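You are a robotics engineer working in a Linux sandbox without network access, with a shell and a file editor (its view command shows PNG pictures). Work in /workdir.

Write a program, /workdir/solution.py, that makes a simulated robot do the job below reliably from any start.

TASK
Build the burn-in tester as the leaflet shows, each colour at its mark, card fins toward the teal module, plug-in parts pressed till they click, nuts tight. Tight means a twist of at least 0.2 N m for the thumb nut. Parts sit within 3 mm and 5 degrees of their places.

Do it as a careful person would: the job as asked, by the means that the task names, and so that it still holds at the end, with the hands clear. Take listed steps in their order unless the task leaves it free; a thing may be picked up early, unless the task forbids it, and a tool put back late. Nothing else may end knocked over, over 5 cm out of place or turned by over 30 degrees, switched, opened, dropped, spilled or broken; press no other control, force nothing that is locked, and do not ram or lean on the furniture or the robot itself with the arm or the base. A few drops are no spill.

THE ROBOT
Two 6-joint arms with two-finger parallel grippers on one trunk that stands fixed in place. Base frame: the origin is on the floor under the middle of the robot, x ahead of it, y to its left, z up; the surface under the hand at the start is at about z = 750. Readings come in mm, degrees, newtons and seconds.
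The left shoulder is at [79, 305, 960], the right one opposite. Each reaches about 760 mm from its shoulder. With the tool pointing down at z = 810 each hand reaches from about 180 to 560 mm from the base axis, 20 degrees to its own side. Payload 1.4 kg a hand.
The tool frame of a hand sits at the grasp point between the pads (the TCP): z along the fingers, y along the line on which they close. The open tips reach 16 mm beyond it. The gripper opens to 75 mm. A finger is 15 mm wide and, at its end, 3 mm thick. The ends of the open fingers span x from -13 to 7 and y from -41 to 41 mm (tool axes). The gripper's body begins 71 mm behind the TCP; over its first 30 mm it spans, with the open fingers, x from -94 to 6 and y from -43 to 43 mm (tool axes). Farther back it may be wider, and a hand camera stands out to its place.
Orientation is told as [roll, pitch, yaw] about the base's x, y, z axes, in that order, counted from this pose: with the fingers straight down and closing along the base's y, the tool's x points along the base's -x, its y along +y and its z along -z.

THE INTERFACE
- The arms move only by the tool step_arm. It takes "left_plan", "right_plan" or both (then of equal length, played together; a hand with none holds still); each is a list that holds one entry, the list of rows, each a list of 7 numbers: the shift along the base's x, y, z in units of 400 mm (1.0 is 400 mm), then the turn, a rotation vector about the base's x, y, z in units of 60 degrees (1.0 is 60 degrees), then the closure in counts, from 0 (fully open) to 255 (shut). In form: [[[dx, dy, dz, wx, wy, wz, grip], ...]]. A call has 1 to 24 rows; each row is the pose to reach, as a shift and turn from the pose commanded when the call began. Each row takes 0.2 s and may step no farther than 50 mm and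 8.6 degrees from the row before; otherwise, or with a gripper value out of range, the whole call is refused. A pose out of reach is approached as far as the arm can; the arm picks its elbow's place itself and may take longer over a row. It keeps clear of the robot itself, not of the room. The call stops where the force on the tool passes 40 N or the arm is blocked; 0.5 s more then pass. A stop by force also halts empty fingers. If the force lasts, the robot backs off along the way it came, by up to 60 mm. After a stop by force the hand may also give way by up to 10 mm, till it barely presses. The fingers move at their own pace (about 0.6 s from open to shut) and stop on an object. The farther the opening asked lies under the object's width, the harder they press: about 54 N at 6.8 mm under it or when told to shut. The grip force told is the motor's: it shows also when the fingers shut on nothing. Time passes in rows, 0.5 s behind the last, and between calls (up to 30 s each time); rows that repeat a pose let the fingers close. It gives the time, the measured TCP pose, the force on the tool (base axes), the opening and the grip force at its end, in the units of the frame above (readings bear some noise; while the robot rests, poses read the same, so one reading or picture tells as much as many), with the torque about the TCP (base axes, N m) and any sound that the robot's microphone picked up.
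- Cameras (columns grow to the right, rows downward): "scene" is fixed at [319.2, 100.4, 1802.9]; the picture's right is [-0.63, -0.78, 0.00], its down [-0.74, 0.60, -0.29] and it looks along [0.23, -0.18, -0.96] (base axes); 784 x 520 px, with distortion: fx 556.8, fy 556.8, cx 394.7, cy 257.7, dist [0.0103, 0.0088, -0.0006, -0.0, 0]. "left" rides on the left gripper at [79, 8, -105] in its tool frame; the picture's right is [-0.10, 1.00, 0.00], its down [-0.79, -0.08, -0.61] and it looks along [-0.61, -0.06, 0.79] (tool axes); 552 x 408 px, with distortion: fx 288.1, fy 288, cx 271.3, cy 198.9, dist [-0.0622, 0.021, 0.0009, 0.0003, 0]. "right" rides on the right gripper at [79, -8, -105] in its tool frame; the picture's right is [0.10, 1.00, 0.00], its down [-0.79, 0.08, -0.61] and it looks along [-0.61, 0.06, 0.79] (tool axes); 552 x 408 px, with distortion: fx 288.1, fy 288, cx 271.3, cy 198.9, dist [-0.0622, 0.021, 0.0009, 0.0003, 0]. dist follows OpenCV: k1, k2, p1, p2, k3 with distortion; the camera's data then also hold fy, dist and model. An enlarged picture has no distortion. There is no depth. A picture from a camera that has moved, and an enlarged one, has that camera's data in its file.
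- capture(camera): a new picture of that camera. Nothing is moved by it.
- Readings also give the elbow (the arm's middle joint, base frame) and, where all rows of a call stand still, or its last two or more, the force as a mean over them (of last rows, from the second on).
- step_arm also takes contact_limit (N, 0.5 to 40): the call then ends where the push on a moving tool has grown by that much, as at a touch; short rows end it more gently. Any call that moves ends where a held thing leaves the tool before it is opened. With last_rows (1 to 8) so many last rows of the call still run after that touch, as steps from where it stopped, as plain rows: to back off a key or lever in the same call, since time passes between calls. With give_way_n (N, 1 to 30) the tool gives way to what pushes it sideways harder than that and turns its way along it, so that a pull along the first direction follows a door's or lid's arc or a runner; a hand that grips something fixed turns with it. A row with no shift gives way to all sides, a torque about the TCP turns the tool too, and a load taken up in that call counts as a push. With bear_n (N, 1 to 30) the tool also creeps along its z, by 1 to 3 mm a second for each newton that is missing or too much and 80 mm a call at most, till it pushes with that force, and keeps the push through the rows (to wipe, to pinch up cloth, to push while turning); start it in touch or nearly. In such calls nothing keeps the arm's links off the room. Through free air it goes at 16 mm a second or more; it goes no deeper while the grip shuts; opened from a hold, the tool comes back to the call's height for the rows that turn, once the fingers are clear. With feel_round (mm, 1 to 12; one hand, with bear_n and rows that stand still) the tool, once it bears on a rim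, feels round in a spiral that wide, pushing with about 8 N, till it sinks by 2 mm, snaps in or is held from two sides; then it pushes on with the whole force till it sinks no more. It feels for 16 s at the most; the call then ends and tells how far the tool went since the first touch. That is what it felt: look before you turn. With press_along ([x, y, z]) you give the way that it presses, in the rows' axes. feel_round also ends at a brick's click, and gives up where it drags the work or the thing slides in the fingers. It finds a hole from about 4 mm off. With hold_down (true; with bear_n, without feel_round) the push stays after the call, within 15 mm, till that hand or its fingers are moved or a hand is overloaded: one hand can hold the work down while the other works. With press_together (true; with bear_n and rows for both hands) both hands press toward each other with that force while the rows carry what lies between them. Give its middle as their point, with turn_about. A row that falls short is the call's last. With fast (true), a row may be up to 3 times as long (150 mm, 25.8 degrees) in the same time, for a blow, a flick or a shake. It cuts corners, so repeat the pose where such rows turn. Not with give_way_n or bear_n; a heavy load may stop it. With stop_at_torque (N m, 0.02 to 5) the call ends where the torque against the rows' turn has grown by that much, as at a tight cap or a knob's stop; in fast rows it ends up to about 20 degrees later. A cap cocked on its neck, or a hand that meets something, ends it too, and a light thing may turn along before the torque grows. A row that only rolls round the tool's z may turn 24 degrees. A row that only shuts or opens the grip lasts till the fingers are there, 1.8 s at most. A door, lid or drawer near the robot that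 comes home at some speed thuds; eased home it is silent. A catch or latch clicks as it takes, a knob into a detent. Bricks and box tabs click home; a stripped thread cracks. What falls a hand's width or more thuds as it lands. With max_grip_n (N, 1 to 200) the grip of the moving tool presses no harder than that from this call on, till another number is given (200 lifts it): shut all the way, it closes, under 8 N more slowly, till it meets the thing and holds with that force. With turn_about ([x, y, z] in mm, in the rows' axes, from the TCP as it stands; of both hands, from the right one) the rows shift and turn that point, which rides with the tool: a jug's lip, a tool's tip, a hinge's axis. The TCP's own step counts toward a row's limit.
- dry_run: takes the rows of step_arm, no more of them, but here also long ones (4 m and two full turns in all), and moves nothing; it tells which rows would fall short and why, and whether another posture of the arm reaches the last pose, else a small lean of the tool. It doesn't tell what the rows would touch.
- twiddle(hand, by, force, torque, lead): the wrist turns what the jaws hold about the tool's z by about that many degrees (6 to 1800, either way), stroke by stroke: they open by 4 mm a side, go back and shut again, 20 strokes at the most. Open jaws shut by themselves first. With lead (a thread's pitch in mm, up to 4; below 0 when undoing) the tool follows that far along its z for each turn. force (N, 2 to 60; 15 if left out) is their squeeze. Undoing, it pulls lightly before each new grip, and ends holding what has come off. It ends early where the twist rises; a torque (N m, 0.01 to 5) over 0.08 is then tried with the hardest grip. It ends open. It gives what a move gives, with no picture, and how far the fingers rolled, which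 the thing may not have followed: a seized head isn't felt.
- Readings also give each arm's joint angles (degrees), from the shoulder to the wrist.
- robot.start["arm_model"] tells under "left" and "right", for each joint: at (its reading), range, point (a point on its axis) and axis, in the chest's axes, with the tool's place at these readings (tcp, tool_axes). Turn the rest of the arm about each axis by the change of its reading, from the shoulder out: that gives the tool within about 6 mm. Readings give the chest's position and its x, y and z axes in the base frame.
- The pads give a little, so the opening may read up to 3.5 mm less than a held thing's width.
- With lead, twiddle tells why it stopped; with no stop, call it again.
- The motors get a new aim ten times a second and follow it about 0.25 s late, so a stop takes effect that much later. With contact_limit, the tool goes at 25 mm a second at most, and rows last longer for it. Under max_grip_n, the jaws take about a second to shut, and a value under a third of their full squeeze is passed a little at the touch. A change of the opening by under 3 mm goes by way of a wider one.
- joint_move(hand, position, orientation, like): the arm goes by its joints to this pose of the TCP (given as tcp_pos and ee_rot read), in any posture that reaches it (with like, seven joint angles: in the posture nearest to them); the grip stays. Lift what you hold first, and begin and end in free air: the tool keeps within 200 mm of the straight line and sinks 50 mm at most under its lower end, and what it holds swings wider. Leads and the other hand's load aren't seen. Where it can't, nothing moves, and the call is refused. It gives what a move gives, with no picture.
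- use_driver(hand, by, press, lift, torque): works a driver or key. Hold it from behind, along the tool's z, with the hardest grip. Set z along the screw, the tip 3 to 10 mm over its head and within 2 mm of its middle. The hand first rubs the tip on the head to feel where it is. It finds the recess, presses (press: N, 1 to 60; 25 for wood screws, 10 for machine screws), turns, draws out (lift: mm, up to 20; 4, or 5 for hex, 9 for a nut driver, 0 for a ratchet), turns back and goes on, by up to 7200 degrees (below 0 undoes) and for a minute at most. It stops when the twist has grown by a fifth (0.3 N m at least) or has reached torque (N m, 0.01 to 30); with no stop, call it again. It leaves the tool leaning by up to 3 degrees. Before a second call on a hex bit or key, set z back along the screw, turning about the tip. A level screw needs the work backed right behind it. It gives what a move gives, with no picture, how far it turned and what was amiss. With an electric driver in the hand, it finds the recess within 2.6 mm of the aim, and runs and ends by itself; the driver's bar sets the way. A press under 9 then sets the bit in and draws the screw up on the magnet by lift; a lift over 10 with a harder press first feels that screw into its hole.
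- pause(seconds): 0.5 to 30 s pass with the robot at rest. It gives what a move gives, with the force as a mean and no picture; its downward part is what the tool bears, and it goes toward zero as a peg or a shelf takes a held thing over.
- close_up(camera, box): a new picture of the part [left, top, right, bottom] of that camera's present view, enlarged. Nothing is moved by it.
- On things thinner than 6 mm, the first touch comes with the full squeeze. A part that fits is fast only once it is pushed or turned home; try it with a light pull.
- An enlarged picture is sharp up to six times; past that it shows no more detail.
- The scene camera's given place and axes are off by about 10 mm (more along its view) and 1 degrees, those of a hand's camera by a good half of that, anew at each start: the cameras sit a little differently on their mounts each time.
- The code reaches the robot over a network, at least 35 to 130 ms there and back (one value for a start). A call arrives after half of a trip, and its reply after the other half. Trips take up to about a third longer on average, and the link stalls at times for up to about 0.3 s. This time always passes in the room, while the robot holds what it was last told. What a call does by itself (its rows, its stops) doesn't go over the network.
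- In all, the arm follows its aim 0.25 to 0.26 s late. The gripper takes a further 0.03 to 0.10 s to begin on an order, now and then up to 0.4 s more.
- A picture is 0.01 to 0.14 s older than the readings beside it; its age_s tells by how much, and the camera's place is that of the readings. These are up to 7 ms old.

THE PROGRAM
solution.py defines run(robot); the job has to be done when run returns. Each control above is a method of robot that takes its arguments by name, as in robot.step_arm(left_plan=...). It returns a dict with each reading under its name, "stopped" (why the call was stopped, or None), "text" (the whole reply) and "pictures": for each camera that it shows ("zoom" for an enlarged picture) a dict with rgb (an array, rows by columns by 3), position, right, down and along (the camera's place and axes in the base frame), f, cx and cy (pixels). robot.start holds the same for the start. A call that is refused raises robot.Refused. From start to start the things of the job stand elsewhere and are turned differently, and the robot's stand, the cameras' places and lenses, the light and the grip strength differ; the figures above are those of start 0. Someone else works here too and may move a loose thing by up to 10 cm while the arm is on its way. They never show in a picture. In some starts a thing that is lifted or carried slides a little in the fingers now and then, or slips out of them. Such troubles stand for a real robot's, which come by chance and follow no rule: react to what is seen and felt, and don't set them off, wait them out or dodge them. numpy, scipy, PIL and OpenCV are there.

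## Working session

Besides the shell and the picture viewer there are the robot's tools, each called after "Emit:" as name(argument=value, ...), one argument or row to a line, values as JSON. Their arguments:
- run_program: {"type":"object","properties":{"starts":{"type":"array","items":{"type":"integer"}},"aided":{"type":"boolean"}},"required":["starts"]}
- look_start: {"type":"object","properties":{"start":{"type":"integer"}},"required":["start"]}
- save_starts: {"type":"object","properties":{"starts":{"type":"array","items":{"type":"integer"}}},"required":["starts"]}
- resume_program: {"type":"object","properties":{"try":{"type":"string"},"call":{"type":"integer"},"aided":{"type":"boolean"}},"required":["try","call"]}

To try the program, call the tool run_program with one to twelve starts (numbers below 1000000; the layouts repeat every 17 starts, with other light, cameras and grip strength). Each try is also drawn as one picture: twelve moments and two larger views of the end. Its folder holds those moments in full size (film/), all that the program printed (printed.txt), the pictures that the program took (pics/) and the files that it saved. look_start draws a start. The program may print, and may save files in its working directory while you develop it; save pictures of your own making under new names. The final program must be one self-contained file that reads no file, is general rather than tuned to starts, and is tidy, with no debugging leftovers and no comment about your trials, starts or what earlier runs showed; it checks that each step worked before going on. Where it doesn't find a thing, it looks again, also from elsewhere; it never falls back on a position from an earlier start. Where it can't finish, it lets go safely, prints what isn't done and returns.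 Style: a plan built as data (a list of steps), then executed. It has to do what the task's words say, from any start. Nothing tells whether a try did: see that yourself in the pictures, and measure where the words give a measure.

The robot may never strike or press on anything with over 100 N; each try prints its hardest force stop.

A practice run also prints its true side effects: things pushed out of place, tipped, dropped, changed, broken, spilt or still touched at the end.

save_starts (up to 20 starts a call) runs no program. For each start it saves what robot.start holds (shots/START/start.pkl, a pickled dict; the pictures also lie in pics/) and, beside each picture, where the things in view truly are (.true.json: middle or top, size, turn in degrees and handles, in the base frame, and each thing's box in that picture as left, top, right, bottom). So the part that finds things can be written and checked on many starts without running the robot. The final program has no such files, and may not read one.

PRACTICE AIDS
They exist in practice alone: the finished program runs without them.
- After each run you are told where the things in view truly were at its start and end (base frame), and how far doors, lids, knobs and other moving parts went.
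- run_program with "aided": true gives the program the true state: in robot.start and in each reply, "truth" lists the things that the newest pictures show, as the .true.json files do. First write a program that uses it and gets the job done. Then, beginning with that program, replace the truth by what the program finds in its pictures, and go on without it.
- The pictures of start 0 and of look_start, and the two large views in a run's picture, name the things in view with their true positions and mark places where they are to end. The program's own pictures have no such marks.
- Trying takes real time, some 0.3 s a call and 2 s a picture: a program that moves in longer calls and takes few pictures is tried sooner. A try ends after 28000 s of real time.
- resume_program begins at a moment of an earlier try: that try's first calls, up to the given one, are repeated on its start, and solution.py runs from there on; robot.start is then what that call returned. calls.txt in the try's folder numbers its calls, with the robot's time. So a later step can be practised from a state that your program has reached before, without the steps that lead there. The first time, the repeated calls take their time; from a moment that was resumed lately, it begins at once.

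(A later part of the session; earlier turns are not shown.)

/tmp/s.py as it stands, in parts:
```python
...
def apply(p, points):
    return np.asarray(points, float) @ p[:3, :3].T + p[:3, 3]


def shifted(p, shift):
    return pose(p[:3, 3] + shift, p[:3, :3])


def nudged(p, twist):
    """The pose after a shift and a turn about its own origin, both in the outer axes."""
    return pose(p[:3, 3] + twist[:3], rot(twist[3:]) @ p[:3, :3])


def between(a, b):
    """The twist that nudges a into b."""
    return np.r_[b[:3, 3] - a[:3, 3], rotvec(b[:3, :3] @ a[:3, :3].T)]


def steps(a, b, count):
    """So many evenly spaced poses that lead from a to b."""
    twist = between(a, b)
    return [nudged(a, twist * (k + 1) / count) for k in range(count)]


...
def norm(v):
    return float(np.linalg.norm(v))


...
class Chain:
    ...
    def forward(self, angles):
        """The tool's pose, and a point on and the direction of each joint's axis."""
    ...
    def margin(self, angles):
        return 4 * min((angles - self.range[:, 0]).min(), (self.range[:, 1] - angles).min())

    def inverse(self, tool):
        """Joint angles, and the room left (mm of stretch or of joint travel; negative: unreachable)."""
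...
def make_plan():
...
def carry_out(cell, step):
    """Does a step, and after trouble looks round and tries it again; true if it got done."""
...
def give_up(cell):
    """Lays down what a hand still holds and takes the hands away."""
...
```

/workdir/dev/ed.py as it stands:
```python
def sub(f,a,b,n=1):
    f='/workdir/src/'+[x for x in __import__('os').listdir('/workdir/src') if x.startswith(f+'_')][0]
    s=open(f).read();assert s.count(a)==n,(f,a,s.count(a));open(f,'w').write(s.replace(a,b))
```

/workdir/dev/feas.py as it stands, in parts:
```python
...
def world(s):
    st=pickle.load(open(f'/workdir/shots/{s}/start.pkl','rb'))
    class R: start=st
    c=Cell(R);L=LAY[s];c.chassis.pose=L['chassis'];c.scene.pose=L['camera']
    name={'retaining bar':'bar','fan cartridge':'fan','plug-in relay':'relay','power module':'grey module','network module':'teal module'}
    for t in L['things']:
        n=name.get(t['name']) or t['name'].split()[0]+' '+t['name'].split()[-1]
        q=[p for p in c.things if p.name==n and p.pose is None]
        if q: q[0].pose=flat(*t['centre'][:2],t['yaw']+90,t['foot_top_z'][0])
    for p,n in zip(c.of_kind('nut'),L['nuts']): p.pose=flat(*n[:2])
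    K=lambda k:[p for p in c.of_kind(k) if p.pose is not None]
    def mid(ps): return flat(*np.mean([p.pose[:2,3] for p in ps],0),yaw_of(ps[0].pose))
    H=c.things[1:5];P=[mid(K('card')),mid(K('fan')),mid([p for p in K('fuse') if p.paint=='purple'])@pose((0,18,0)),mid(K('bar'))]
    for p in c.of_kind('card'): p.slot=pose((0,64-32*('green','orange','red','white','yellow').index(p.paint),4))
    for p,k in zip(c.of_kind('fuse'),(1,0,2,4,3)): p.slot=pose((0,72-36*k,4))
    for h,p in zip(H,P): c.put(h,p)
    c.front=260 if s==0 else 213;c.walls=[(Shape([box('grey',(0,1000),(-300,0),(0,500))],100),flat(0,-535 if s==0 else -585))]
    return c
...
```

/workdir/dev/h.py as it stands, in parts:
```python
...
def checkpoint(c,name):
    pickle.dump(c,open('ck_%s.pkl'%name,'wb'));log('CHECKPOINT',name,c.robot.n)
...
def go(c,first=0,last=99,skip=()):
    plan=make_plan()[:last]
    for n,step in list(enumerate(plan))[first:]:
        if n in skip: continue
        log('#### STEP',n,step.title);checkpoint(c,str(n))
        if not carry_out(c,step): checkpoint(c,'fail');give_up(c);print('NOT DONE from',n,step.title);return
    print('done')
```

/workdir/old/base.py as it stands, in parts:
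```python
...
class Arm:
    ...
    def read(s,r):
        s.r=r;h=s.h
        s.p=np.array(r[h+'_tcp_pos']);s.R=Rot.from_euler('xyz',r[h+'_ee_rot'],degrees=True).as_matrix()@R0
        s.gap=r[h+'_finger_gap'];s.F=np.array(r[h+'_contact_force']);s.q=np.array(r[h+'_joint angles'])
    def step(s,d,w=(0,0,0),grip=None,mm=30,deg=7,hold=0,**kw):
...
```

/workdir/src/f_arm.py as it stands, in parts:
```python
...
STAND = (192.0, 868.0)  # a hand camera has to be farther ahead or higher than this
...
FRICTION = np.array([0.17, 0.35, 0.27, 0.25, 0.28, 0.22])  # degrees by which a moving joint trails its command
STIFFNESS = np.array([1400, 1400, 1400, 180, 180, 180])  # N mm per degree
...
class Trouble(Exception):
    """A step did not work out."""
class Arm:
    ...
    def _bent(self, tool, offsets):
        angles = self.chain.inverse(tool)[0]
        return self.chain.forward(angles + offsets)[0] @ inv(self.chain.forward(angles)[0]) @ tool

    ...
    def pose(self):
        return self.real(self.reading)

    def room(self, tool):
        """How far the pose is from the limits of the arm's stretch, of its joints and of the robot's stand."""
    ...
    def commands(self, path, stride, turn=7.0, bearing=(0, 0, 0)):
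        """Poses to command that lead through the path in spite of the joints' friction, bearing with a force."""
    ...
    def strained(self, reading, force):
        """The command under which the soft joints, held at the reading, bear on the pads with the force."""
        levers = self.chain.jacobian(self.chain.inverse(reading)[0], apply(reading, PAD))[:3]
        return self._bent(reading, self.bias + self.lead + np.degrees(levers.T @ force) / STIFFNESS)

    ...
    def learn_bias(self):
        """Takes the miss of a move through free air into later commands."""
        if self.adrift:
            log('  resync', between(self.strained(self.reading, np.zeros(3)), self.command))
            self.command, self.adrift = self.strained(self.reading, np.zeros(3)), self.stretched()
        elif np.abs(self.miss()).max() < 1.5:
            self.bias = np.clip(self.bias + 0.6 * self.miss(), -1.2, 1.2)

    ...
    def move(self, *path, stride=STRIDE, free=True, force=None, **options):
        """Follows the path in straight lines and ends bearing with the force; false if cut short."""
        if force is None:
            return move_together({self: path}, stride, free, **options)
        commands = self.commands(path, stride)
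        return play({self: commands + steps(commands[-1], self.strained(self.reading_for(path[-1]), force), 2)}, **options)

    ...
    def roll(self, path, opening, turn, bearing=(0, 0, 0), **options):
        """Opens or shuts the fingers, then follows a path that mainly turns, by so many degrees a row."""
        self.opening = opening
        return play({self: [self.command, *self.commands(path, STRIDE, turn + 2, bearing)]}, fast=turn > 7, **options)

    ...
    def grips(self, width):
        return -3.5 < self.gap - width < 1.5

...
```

```bash
cd /workdir; for s in 19 21 23; do echo == $s; sed -n '/tighten nut 2/,$p' runs/029_start$s/log.txt | grep "stroke [89]\|stroke 1[0-9]\|twist\|eased\|TROUBLE\|SEATED\|####" | cut -c1-130; done | head -120
```

```text
== 19
1502 #### STEP 22 tighten nut 2 of 2
1668  stroke 8 [1.4 0.2 -0.9 -0.3 -0.6 0.2] 23.80 None
1687  stroke 9 [1.8 -1.4 0.2 -0.7 -0.7 0.1] 23.60 None
1708  stroke 10 [3.0 -3.4 -0.4 -0.6 -0.9 1.0] 24.10 None
1723  stroke 11 [14.0 12.6 0.2 -0.9 -5.4 113.6] 5.50 stopped in row 7 (right hand): the held thing left the tool; the commanded po
1723 TROUBLE tighten nut 2 of 2 the fingers missed the nut
1797 TROUBLE tighten nut 2 of 2 the fingers missed the nut
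1863   twist 62.74 [0.1 0.0 0.0] [-0.6 -0.2 0.0] 23.80
1867   twist 62.14 [0.0 0.1 0.2] [1.8 0.7 -0.2] 23.80
1871   twist 61.24 [0.0 0.2 0.3] [0.1 0.1 2.3] 23.80
1875   twist 60.04 [0.1 0.2 0.3] [2.2 1.8 1.6] 23.80
1879   twist 59.24 [-0.0 0.2 0.3] [2.1 0.9 0.7] 23.80
1883   twist 58.54 [0.0 0.2 0.3] [-0.2 -1.2 0.0] 23.80
1887   twist 57.44 [-0.1 0.1 0.3] [5.6 3.5 0.4] 23.80
1891   twist 56.54 [-0.1 0.2 0.5] [6.8 5.0 1.7] 23.80
1895   eased 56.84 [-0.1 -0.1 0.0] [-5.8 -3.3 -0.2] 23.80 
1900  SEATED nut 0.94 [1.0 -0.0 1.0 1.2 -1.9 0.0]
1900 #### STEP 23 fit nut 1 of 2
2024 #### STEP 24 tighten nut 1 of 2
2224  stroke 8 [-1.1 -2.1 -0.7 -0.7 0.2 -0.1] 23.80 None
2246  stroke 9 [-1.0 -1.7 -0.9 -0.6 0.4 0.1] 23.60 None
2263  stroke 10 [0.2 0.2 -0.5 -0.6 -0.1 5.2] 23.90 stopped in row 11 (left hand): the torque grew by the amount asked; the command
2267   twist -126.49 [0.1 0.1 0.1] [0.6 0.8 0.6] 23.40
2270   twist -126.99 [-0.1 0.0 0.3] [0.0 2.0 0.2] 23.40
2274   twist -127.69 [-0.2 -0.0 0.3] [-1.1 1.5 -0.4] 23.40
2278   twist -128.59 [-0.2 -0.0 0.3] [-2.3 3.0 -0.4] 23.40
2282   twist -129.19 [-0.2 0.0 0.4] [2.4 0.0 0.9] 23.40
2287   twist -129.89 [-0.3 -0.1 0.3] [0.4 1.1 0.5] 23.40
2292   twist -130.58 [-0.3 -0.1 0.3] [2.0 0.1 0.1] 23.40
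2296   twist -131.28 [-0.3 0.0 0.3] [6.1 -1.6 -0.6] 23.40
2300   twist -132.07 [-0.3 -0.1 0.4] [-0.6 3.4 0.5] 23.40
2304   eased -131.97 [0.1 0.1 0.2] [-0.2 2.4 0.6] 23.40 
2310  SEATED nut 0.87 [-0.4 -0.3 -0.6 1.8 1.5 0.2]
2310 #### STEP 25 take the hands away
== 21
1406 #### STEP 22 tighten nut 2 of 2
1545  stroke 8 [1.0 -0.4 -0.5 -0.3 0.1 0.3] 23.70 None
1558  stroke 9 [1.6 -1.6 0.1 -0.4 0.1 0.2] 24.60 None
1572  stroke 10 [2.8 0.4 -0.3 -0.4 -0.1 91.9] 23.50 stopped in row 7 (right hand): the torque grew by the amount asked; the comman
1576   twist 25.11 [0.1 -0.1 -0.1] [-1.8 -1.0 -0.4] 23.00
1578   twist 24.71 [0.2 -0.0 0.2] [-1.3 -1.0 -0.5] 23.00
1581   twist 23.91 [0.3 0.1 0.3] [-1.0 -1.4 1.2] 23.00
1585   twist 22.91 [0.3 0.1 0.3] [-0.7 -0.9 -0.6] 23.00
1589   twist 21.91 [0.1 -0.1 0.3] [2.5 1.3 0.0] 23.00
1592   twist 20.91 [0.2 0.1 0.5] [7.6 3.4 1.0] 23.00
1598   eased 21.11 [-0.2 0.3 0.1] [8.6 4.8 0.8] 23.00 
1605  SEATED nut 0.92 [0.9 0.3 0.6 0.7 -1.9 0.2]
1605 #### STEP 23 fit nut 1 of 2
1737 #### STEP 24 tighten nut 1 of 2
1893  stroke 8 [-0.8 -3.1 0.6 -0.0 0.1 0.1] 25.10 None
1918  stroke 9 [0.2 -2.0 1.2 -0.0 -0.2 0.1] 23.70 None
1937  stroke 10 [-0.9 -6.1 0.8 -1.0 0.1 26.5] 23.70 stopped in row 11 (left hand): the torque grew by the amount asked; the comman
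1940   twist -104.55 [-0.0 0.1 -0.0] [-1.3 2.0 -0.2] 23.00
1944   twist -104.95 [-0.2 -0.1 0.2] [0.5 -0.6 -0.2] 23.00
1948   twist -106.05 [-0.1 -0.1 0.3] [-0.6 -0.5 1.0] 23.00
1953   twist -106.45 [-0.2 -0.1 0.3] [1.2 -0.7 0.1] 23.00
1957   twist -107.35 [-0.1 -0.0 0.4] [3.3 -5.5 -0.3] 23.00
1961   twist -107.75 [-0.2 -0.1 0.4] [-0.9 0.3 -0.2] 23.00
1964   twist -108.05 [-0.1 -0.2 0.4] [-1.1 1.1 0.0] 23.00
1968   twist -108.46 [-0.2 -0.1 0.4] [-0.3 -0.1 0.0] 23.00
1972   twist -108.96 [-0.3 -0.2 0.4] [-0.8 1.7 -0.4] 23.00
1976   eased -108.76 [-0.2 -0.1 0.0] [-6.1 6.1 -0.1] 23.00 
1982  SEATED nut 0.88 [0.4 -0.9 -0.2 -2.0 0.6 0.4]
1982 #### STEP 25 take the hands away
== 23
1506 #### STEP 22 tighten nut 2 of 2
1669  stroke 8 [1.5 -2.7 -0.7 -0.7 1.0 0.0] 23.50 None
1688  stroke 9 [0.3 -1.4 -0.7 -0.7 1.0 0.1] 24.50 None
1704  stroke 10 [2.7 -1.4 0.3 -0.6 0.7 64.6] 24.00 stopped in row 9 (right hand): the torque grew by the amount asked; the command
1707   twist -5.21 [-0.1 0.1 0.1] [0.7 -0.2 0.4] 23.30
1712   twist -5.61 [0.4 -0.3 0.2] [-3.4 -1.7 0.4] 23.30
1716   twist -6.41 [0.4 -0.3 0.3] [-1.1 -1.0 1.1] 23.30
1722   twist -7.51 [0.2 -0.3 0.3] [4.0 2.8 0.3] 23.30
1726   twist -8.42 [0.4 -0.3 0.3] [-4.5 -1.9 -0.8] 23.30
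1730   twist -8.91 [0.5 -0.2 0.4] [-0.6 -1.2 1.0] 23.30
1735   twist -9.82 [0.3 -0.3 0.4] [2.1 1.6 1.2] 23.30
1739   twist -10.12 [0.4 -0.3 0.4] [-9.0 -3.6 -0.7] 23.30
1744   twist -10.62 [0.4 -0.3 0.4] [-3.3 -0.7 -0.5] 23.30
1748   twist -11.22 [0.4 -0.3 0.3] [-2.9 -2.1 0.7] 23.30
1752   twist -11.92 [0.4 -0.3 0.3] [-3.6 -1.5 -0.5] 23.30
1755   twist -12.62 [0.3 -0.2 0.4] [-0.3 0.0 1.1] 23.30
1765   eased -13.02 [0.1 -0.0 0.2] [-1.7 -1.2 -0.9] 23.30 
1777  stroke 11 [4.1 -7.5 -1.4 0.1 -3.0 -174.9] 25.00 stopped in row 3 (right hand): the torque grew by the amount asked; the comm
1780   twist 115.24 [0.0 0.1 0.0] [1.9 0.0 1.3] 24.00
1784   twist 114.84 [-0.0 0.2 0.2] [-2.5 -3.4 2.8] 24.00
1788   twist 114.24 [-0.1 0.2 0.3] [2.0 1.4 0.0] 24.00
1792   twist 113.94 [-0.1 0.1 0.4] [1.4 -1.7 -0.1] 24.00
1796   twist 113.55 [-0.1 0.2 0.4] [3.3 0.5 -0.7] 24.00
1800   twist 113.04 [-0.0 0.2 0.3] [2.8 -0.3 0.9] 24.00
1804   twist 112.54 [-0.1 0.2 0.4] [2.3 3.1 3.8] 24.00
1807   eased 112.63 [-0.1 0.1 0.1] [-1.7 -1.8 -0.3] 24.00 
1813  SEATED nut 0.86 [0.6 0.8 0.6 3.0 2.1 -0.1]
1813 #### STEP 23 fit nut 1 of 2
1933 #### STEP 24 tighten nut 1 of 2
2101  stroke 8 [1.5 -2.6 -0.3 -0.8 -0.7 -0.3] 23.80 None
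2121  stroke 9 [1.4 -2.4 -0.6 -0.8 -0.7 -0.0] 24.70 None
2140  stroke 10 [0.8 -5.0 -0.2 -1.7 -0.1 40.6] 23.50 stopped in row 10 (left hand): the torque grew by the amount asked; the comma
2145   twist -93.01 [0.0 0.1 0.0] [-1.4 0.5 -0.4] 23.00
2149   twist -93.31 [-0.2 -0.1 0.2] [-1.1 0.5 -0.2] 23.00
2154   twist -93.91 [-0.2 -0.2 0.3] [-6.8 6.4 -0.5] 23.00
2158   twist -94.81 [-0.1 -0.1 0.3] [7.3 -5.3 -0.2] 23.00
2162   twist -95.32 [-0.1 -0.1 0.3] [0.1 1.0 -1.2] 23.00
2166   twist -95.92 [-0.2 -0.2 0.3] [-4.0 2.9 0.3] 23.00
2170   twist -96.42 [-0.2 -0.1 0.3] [-2.7 3.7 -0.6] 23.00
2173   twist -97.12 [-0.1 -0.2 0.4] [-2.8 2.5 -1.0] 23.00
2177   twist -98.02 [0.0 0.1 0.4] [1.5 -0.1 1.0] 22.80
2180   eased -97.82 [-0.1 0.0 0.1] [-0.7 1.8 0.3] 22.80 
2186  SEATED nut 0.80 [0.9 -0.5 -0.8 1.4 0.5 -0.0]
2186 #### STEP 25 take the hands away
```

```bash
cd /workdir/dev; cat > /tmp/e.py <<'E'
from ed import sub
# Cartesian bias
sub('f',"self.command, (self.aimed, self.lead, self.bias) = self.reading, np.zeros((3, 6))",
 "self.command, self.aimed, (self.lead, self.bias), self.wall = self.reading, self.reading, np.zeros((2, 6)), -np.inf")
sub('f','''        last, commands = self.reading, []
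        self.aimed = self.chain.inverse(last)[0]
        for goal in map(self.reading_for, path):
            twist = between(last, goal)
            count = max(1, int(np.ceil(max(norm(twist[:3]) / stride, norm(twist[3:]) / turn))))
            for row in steps(last, goal, count):
                angles = self.chain.inverse(row)[0]
                self.lead, self.aimed = np.clip(self.lead + 2 * (angles - self.aimed), -FRICTION, FRICTION), angles
                commands.append(self.strained(row, bearing))
            last = goal
        return commands
''','''        self.aimed, before, commands = self.reading, self.chain.inverse(self.reading)[0], []
        for goal in map(self.reading_for, path):
            twist = between(self.aimed, goal)
            count = max(1, int(np.ceil(max(norm(twist[:3]) / stride, norm(twist[3:]) / turn))))
            for row in steps(self.aimed, goal, count):
                angles = self.chain.inverse(row)[0]
                self.lead, before = np.clip(self.lead + 2 * (angles - before), -FRICTION, FRICTION), angles
                commands.append(self.strained(row, bearing))
            self.aimed = goal
        return commands
''')
sub('f','''        return self._bent(reading, self.bias + self.lead + np.degrees(levers.T @ force) / STIFFNESS)

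    def miss(self):
        return self.aimed - self.chain.inverse(self.reading)[0]

    def stretched(self):
        """True where the elbow is so straight that the pose tells little about its angle."""
        return self.chain.inverse(self.reading)[0][2] < 75
''','''        return nudged(self._bent(reading, self.lead + np.degrees(levers.T @ force) / STIFFNESS), self.bias)
''')
sub('f','''        if self.adrift:
            log('  resync', between(self.strained(self.reading, np.zeros(3)), self.command))
            self.command, self.adrift = self.strained(self.reading, np.zeros(3)), self.stretched()
        elif np.abs(self.miss()).max() < 1.5:
            self.bias = np.clip(self.bias + 0.6 * self.miss(), -1.2, 1.2)
''','''        miss = between(self.reading, self.aimed)
        if self.adrift:
            log('  resync', miss)
            self.command, self.adrift = self.strained(self.reading, np.zeros(3)), False
        else:
            log('  miss', self.side, miss, self.bias)
            self.bias = np.clip(self.bias + np.clip(0.6 * miss, -BIAS / 4, BIAS / 4), -BIAS, BIAS)
''')
sub('f','''        if np.abs(self.miss()).max() > 1.5 and not self.stretched():
            self.adrift = True
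            self.learn_bias()
            self.move(goal)
''','''        if norm(between(self.pose, goal)[:3]) > 6:
            self.move(goal)
''')
sub('f',"STIFFNESS = np","BIAS = np.array([20, 20, 20, 4, 4, 4])  # the most by which the hand is taken to sag from its command\nSTIFFNESS = np")
# wall
sub('f','''        """How far the pose is from the limits of the arm's stretch, of its joints and of the robot's stand."""''',
 '''        """How far the pose is from the limits of the arm's stretch and joints, from the robot's stand and from the wall."""''')
sub('f','''        lens = apply(self.chain.forward(angles)[0], self.given_camera[:3, 3])
        return min(room, self.chain.margin(angles), 2 * (lens[[0, 2]] - STAND).max())
''','''        reading, joints, _ = self.chain.forward(angles)
        lens = apply(reading, self.given_camera[:3, 3])
        aside = min(joints[2:, 1].min() - 50, apply(tool, HAND_BOUNDS)[:, 1].min()) - self.wall
        return min(room, self.chain.margin(angles), 2 * (lens[[0, 2]] - STAND).max(), aside)
''')
sub('e',"FINGER_OUTLINE = ","HAND_BOUNDS = np.array([(-94, -55, -80), (-94, 55, -80), (100, 0, -110), (0, -45, TIP), (0, 45, TIP)])\nFINGER_OUTLINE = ")
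sub('j',"    log('bench', cell.front, right)","    cell.arms['right'].wall = right - 5\n    log('bench', cell.front, right)")
# planner
sub('i',"STEEP_TILTS = (*TILTS, 58, 62, 66, 70)","STEEP_TILTS = (*range(0, 30, 6), *range(30, 55), 58, 62, 66, 70)")
sub('i',"    if room < 7 or min(arm.room(shifted(tool, Z * station.lift)), arm.room(tool @ pose(-Z * STANDOFF))) < 7:\n        return np.inf\n",
"    least = room if room < 3 else min(room, arm.room(shifted(tool, Z * station.lift)), arm.room(tool @ pose(-Z * STANDOFF)))\n    if least < (7 if station.press else 3):\n        return np.inf\n")
sub('i',"    return max(0.0, 35 - room) ** 2 / 25 + max(0.0, -pressing)","    return max(0.0, 35 - room) ** 2 / 25 + 5 * max(0.0, 10 - least) + max(0.0, -pressing)")
sub('i',"    return np.inf if far < 3 else 3 * max(0.0, 2.5 - near) + 2 * max(0.0, 10 - far)","    return np.inf if far < 1.5 else 3 * max(0.0, 2.5 - near) + 2 * max(0.0, 10 - far) + 10 * max(0.0, 3 - far)")
# strokes
sub('l',"        free = arm.roll(path[1:], 0, 20, max_grip_n=14, stop_at_torque=0.2)\n",
"        nut.strokes += 1\n        free = arm.roll(path[1:], 0, 20 if nut.strokes < 9 else 6, max_grip_n=18, stop_at_torque=0.17)\n")
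sub('g',"        self.paint = PAINTS[shape.paint[0]]\n","        self.paint, self.strokes = PAINTS[shape.paint[0]], 0\n")
sub('l',"TIGHT = 0.4 ","TIGHT = 0.38 ")
E
./py /tmp/e.py; grep -n "stretched\|\.miss()\|aimed" ../src/*.py; sed -n '/def roll/,/def relax/p' ../src/f_arm.py
```

```text
../src/f_arm.py:30:        self.command, self.aimed, (self.lead, self.bias), self.wall = self.reading, self.reading, np.zeros((2, 6)), -np.inf
../src/f_arm.py:95:        self.aimed, before, commands = self.reading, self.chain.inverse(self.reading)[0], []
../src/f_arm.py:97:            twist = between(self.aimed, goal)
../src/f_arm.py:99:            for row in steps(self.aimed, goal, count):
../src/f_arm.py:103:            self.aimed = goal
../src/f_arm.py:113:        miss = between(self.reading, self.aimed)
    def roll(self, path, opening, turn, bearing=(0, 0, 0), **options):
        """Opens or shuts the fingers, then follows a path that mainly turns, by so many degrees a row."""
        self.opening = opening
        return play({self: [self.command, *self.commands(path, STRIDE, turn + 2, bearing)]}, fast=turn > 7, **options)

    def relax(self):
```

```bash
cd /workdir/dev; cat > /tmp/e.py <<'E'
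from ed import sub
sub('f',"        self.travelled, self.clicks = 0.0, 0\n","        self.travelled, self.clicks, self.barred = 0.0, 0, []\n")
sub('f','''end, goal):
            raise Trouble(f'the {self.side} arm was stopped on its way')''','''end, goal):
            if not self.held or self.grips(self.grasp.width):
                self.barred.append(goal)
            raise Trouble(f'the {self.side} arm was stopped on its way')''')
sub('i',"    return max(0.0, 35 - room) ** 2 / 25 + 5 * max(0.0, 10 - least) + max(0.0, -pressing)",
"    barred = sum(norm(between(tool, goal) * (1, 1, 1, 6, 6, 6)) < 100 for goal in arm.barred)\n    return max(0.0, 35 - room) ** 2 / 25 + 5 * max(0.0, 10 - least) + max(0.0, -pressing) + 60 * barred")
sub('i',"    least = room if room < 3 else","    least = room if room < 3 else") 
E
./py /tmp/e.py; sed -i "s/c.front=260 if s==0 else 213;/c.arms['right'].wall=-535 if s==0 else -585;c.front=260 if s==0 else 213;/" feas.py; (./py feas.py 0 1 2 3 4 5 6 7 8 > /tmp/f1.txt &  ./py feas.py 9 10 11 12 13 14 15 16 > /tmp/f2.txt; wait); cat /tmp/f1.txt /tmp/f2.txt; cat ../solution.py
```

```text
0 lane 18 -> y-74 mo:r30/24 mo:r30/24 re:r28/12 re:r28/18 fa:l60/40 fa:l60/21 ba:[r23/12c31]r22/0 nu:[r24/51]r24/0 nu:{r10/0c64}[r24/50]l24/0 11s
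1 lane 4 -> y-16 mo:r30/24 mo:r30/24 re:r28/12 re:r28/24 fa:l60/24 fa:l60/18 ba:[r23/12c-19]r22/12 nu:[r24/50]r24/0 nu:[r24/51]l24/0 13s
2 lane 3 -> y-19 mo:r30/24 mo:r30/24 re:r28/12 re:r28/24 fa:l60/35 fa:l15/54 ba:[r23/12c-19]r22/12 nu:[r24/41]r24/0 nu:[r24/50]l24/0 17s
3 lane 26 -> y-70 mo:r30/21 mo:r30/24 re:r28/12 re:[r28/50]l28/12 fa:l60/40 fa:l60/44 ba:[r23/0c-21]r22/0 nu:[r24/45]r24/0 nu:{r10/0c-64}[r24/48]l24/0 16s
4 lane 2 -> y-15 mo:r30/24 mo:r30/24 re:r28/12 re:r28/24 fa:l60/30 fa:l60/30 ba:[r23/12c-21]r22/12 nu:[r24/50]r24/0 nu:[r24/50]l24/0 18s
5 lane 21 -> y-48 mo:r30/21 mo:r30/24 re:r28/12 re:r28/21 fa:l60/30 fa:l60/35 ba:[r23/12c-19]r22/0 nu:[r24/50]r24/0 nu:[r24/52]l24/0 15s
6 lane 33 -> y-42 mo:r30/21 mo:r30/24 re:r28/12 re:r28/21 fa:l60/40 fa:l60/48 ba:[r23/6c-21]r22/0 nu:[r24/45]r24/0 nu:[r24/50]l24/0 11s
7 lane 14 -> y-33 mo:r30/21 mo:r30/24 re:r28/12 re:r28/24 fa:l60/30 fa:l60/35 ba:[r23/24c-16]r22/12 nu:[r24/44]r24/0 nu:[r24/52]l24/0 14s
8 lane 25 -> y-74 mo:r30/21 mo:r30/24 re:r28/18 re:r28/21 fa:l60/40 fa:l60/35 ba:[r23/6c-16]r22/0 nu:[r24/39]r24/0 nu:[r24/50]l24/0 13s
9 lane 28 -> y-69 mo:r30/21 mo:r30/24 re:r28/12 re:r28/21 fa:l60/40 fa:l60/40 ba:[r23/12c-21]r22/0 nu:[r24/46]r24/0 nu:[r24/46]l24/0 12s
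10 lane 28 -> y-101 mo:r30/21 mo:r30/24 re:r28/12 re:r28/21 fa:l60/54 fa:[r60/66]r60/12 ba:[r23/0c-21]r22/0 nu:[r24/44]r24/0 nu:[r24/44]r24/0 10s
11 lane -13 -> y-18 mo:r30/24 mo:r30/30 re:r28/12 re:r28/24 fa:l60/40 fa:l60/44 ba:[r23/0c-21]r22/12 nu:[r24/45]r24/0 nu:[r24/48]l24/0 14s
12 lane 35 -> y-82 mo:r30/21 mo:r30/24 re:r28/12 re:r28/18 fa:l60/40 fa:l60/35 ba:[r23/0c-21]r22/0 nu:[r24/38]r24/0 nu:[r24/46]r24/0 10s
13 lane 30 -> y-88 mo:r30/21 mo:r30/24 re:r28/12 re:r28/18 fa:l60/44 fa:l60/35 ba:[r23/0c-21]r22/0 nu:[r24/49]r24/0 nu:[r24/49]r24/0 8s
14 lane 36 -> y-70 mo:r30/21 mo:r30/24 re:r28/12 re:r28/12 fa:l60/40 fa:l60/44 ba:[r23/0c-21]r22/0 nu:[r24/49]r24/0 nu:[r24/49]l24/0 12s
15 lane 25 -> y-85 mo:r30/21 mo:r30/24 re:r28/18 re:[r28/41]l28/12 fa:l60/40 fa:l60/35 ba:[r23/0c-21]r22/0 nu:[r24/42]r24/0 nu:[r24/49]r24/0 16s
16 lane 24 -> y-69 mo:r30/21 mo:r30/24 re:r28/18 re:r28/24 fa:l60/35 fa:l60/48 ba:[r23/24c21]r22/0 nu:[r24/41]r24/0 nu:[r24/49]l24/0 12s
import sys;sys.path.insert(0,'/workdir/dev')
from h import *
import lib
lib.ATTEMPTS=3
def run(robot):
    quiet();go(Cell(Proxy(robot)))
```

```bash
cd /workdir; python - <<'E'
s=open('dev/h.py').read()
s=s.replace("if not carry_out(c,step): checkpoint(c,'fail');give_up(c);print('NOT DONE from',n,step.title);return\n    print('done')",
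"if not carry_out(c,step):\n            checkpoint(c,'fail%d'%n);give_up(c);print('NOT DONE',n,step.title);bad+=1\n            if bad>1 or n<4: return\n    print('done')").replace("plan=make_plan()[:last]","plan=make_plan()[:last];bad=0")
open('dev/h.py','w').write(s)
E
```

```text
(no output)
```

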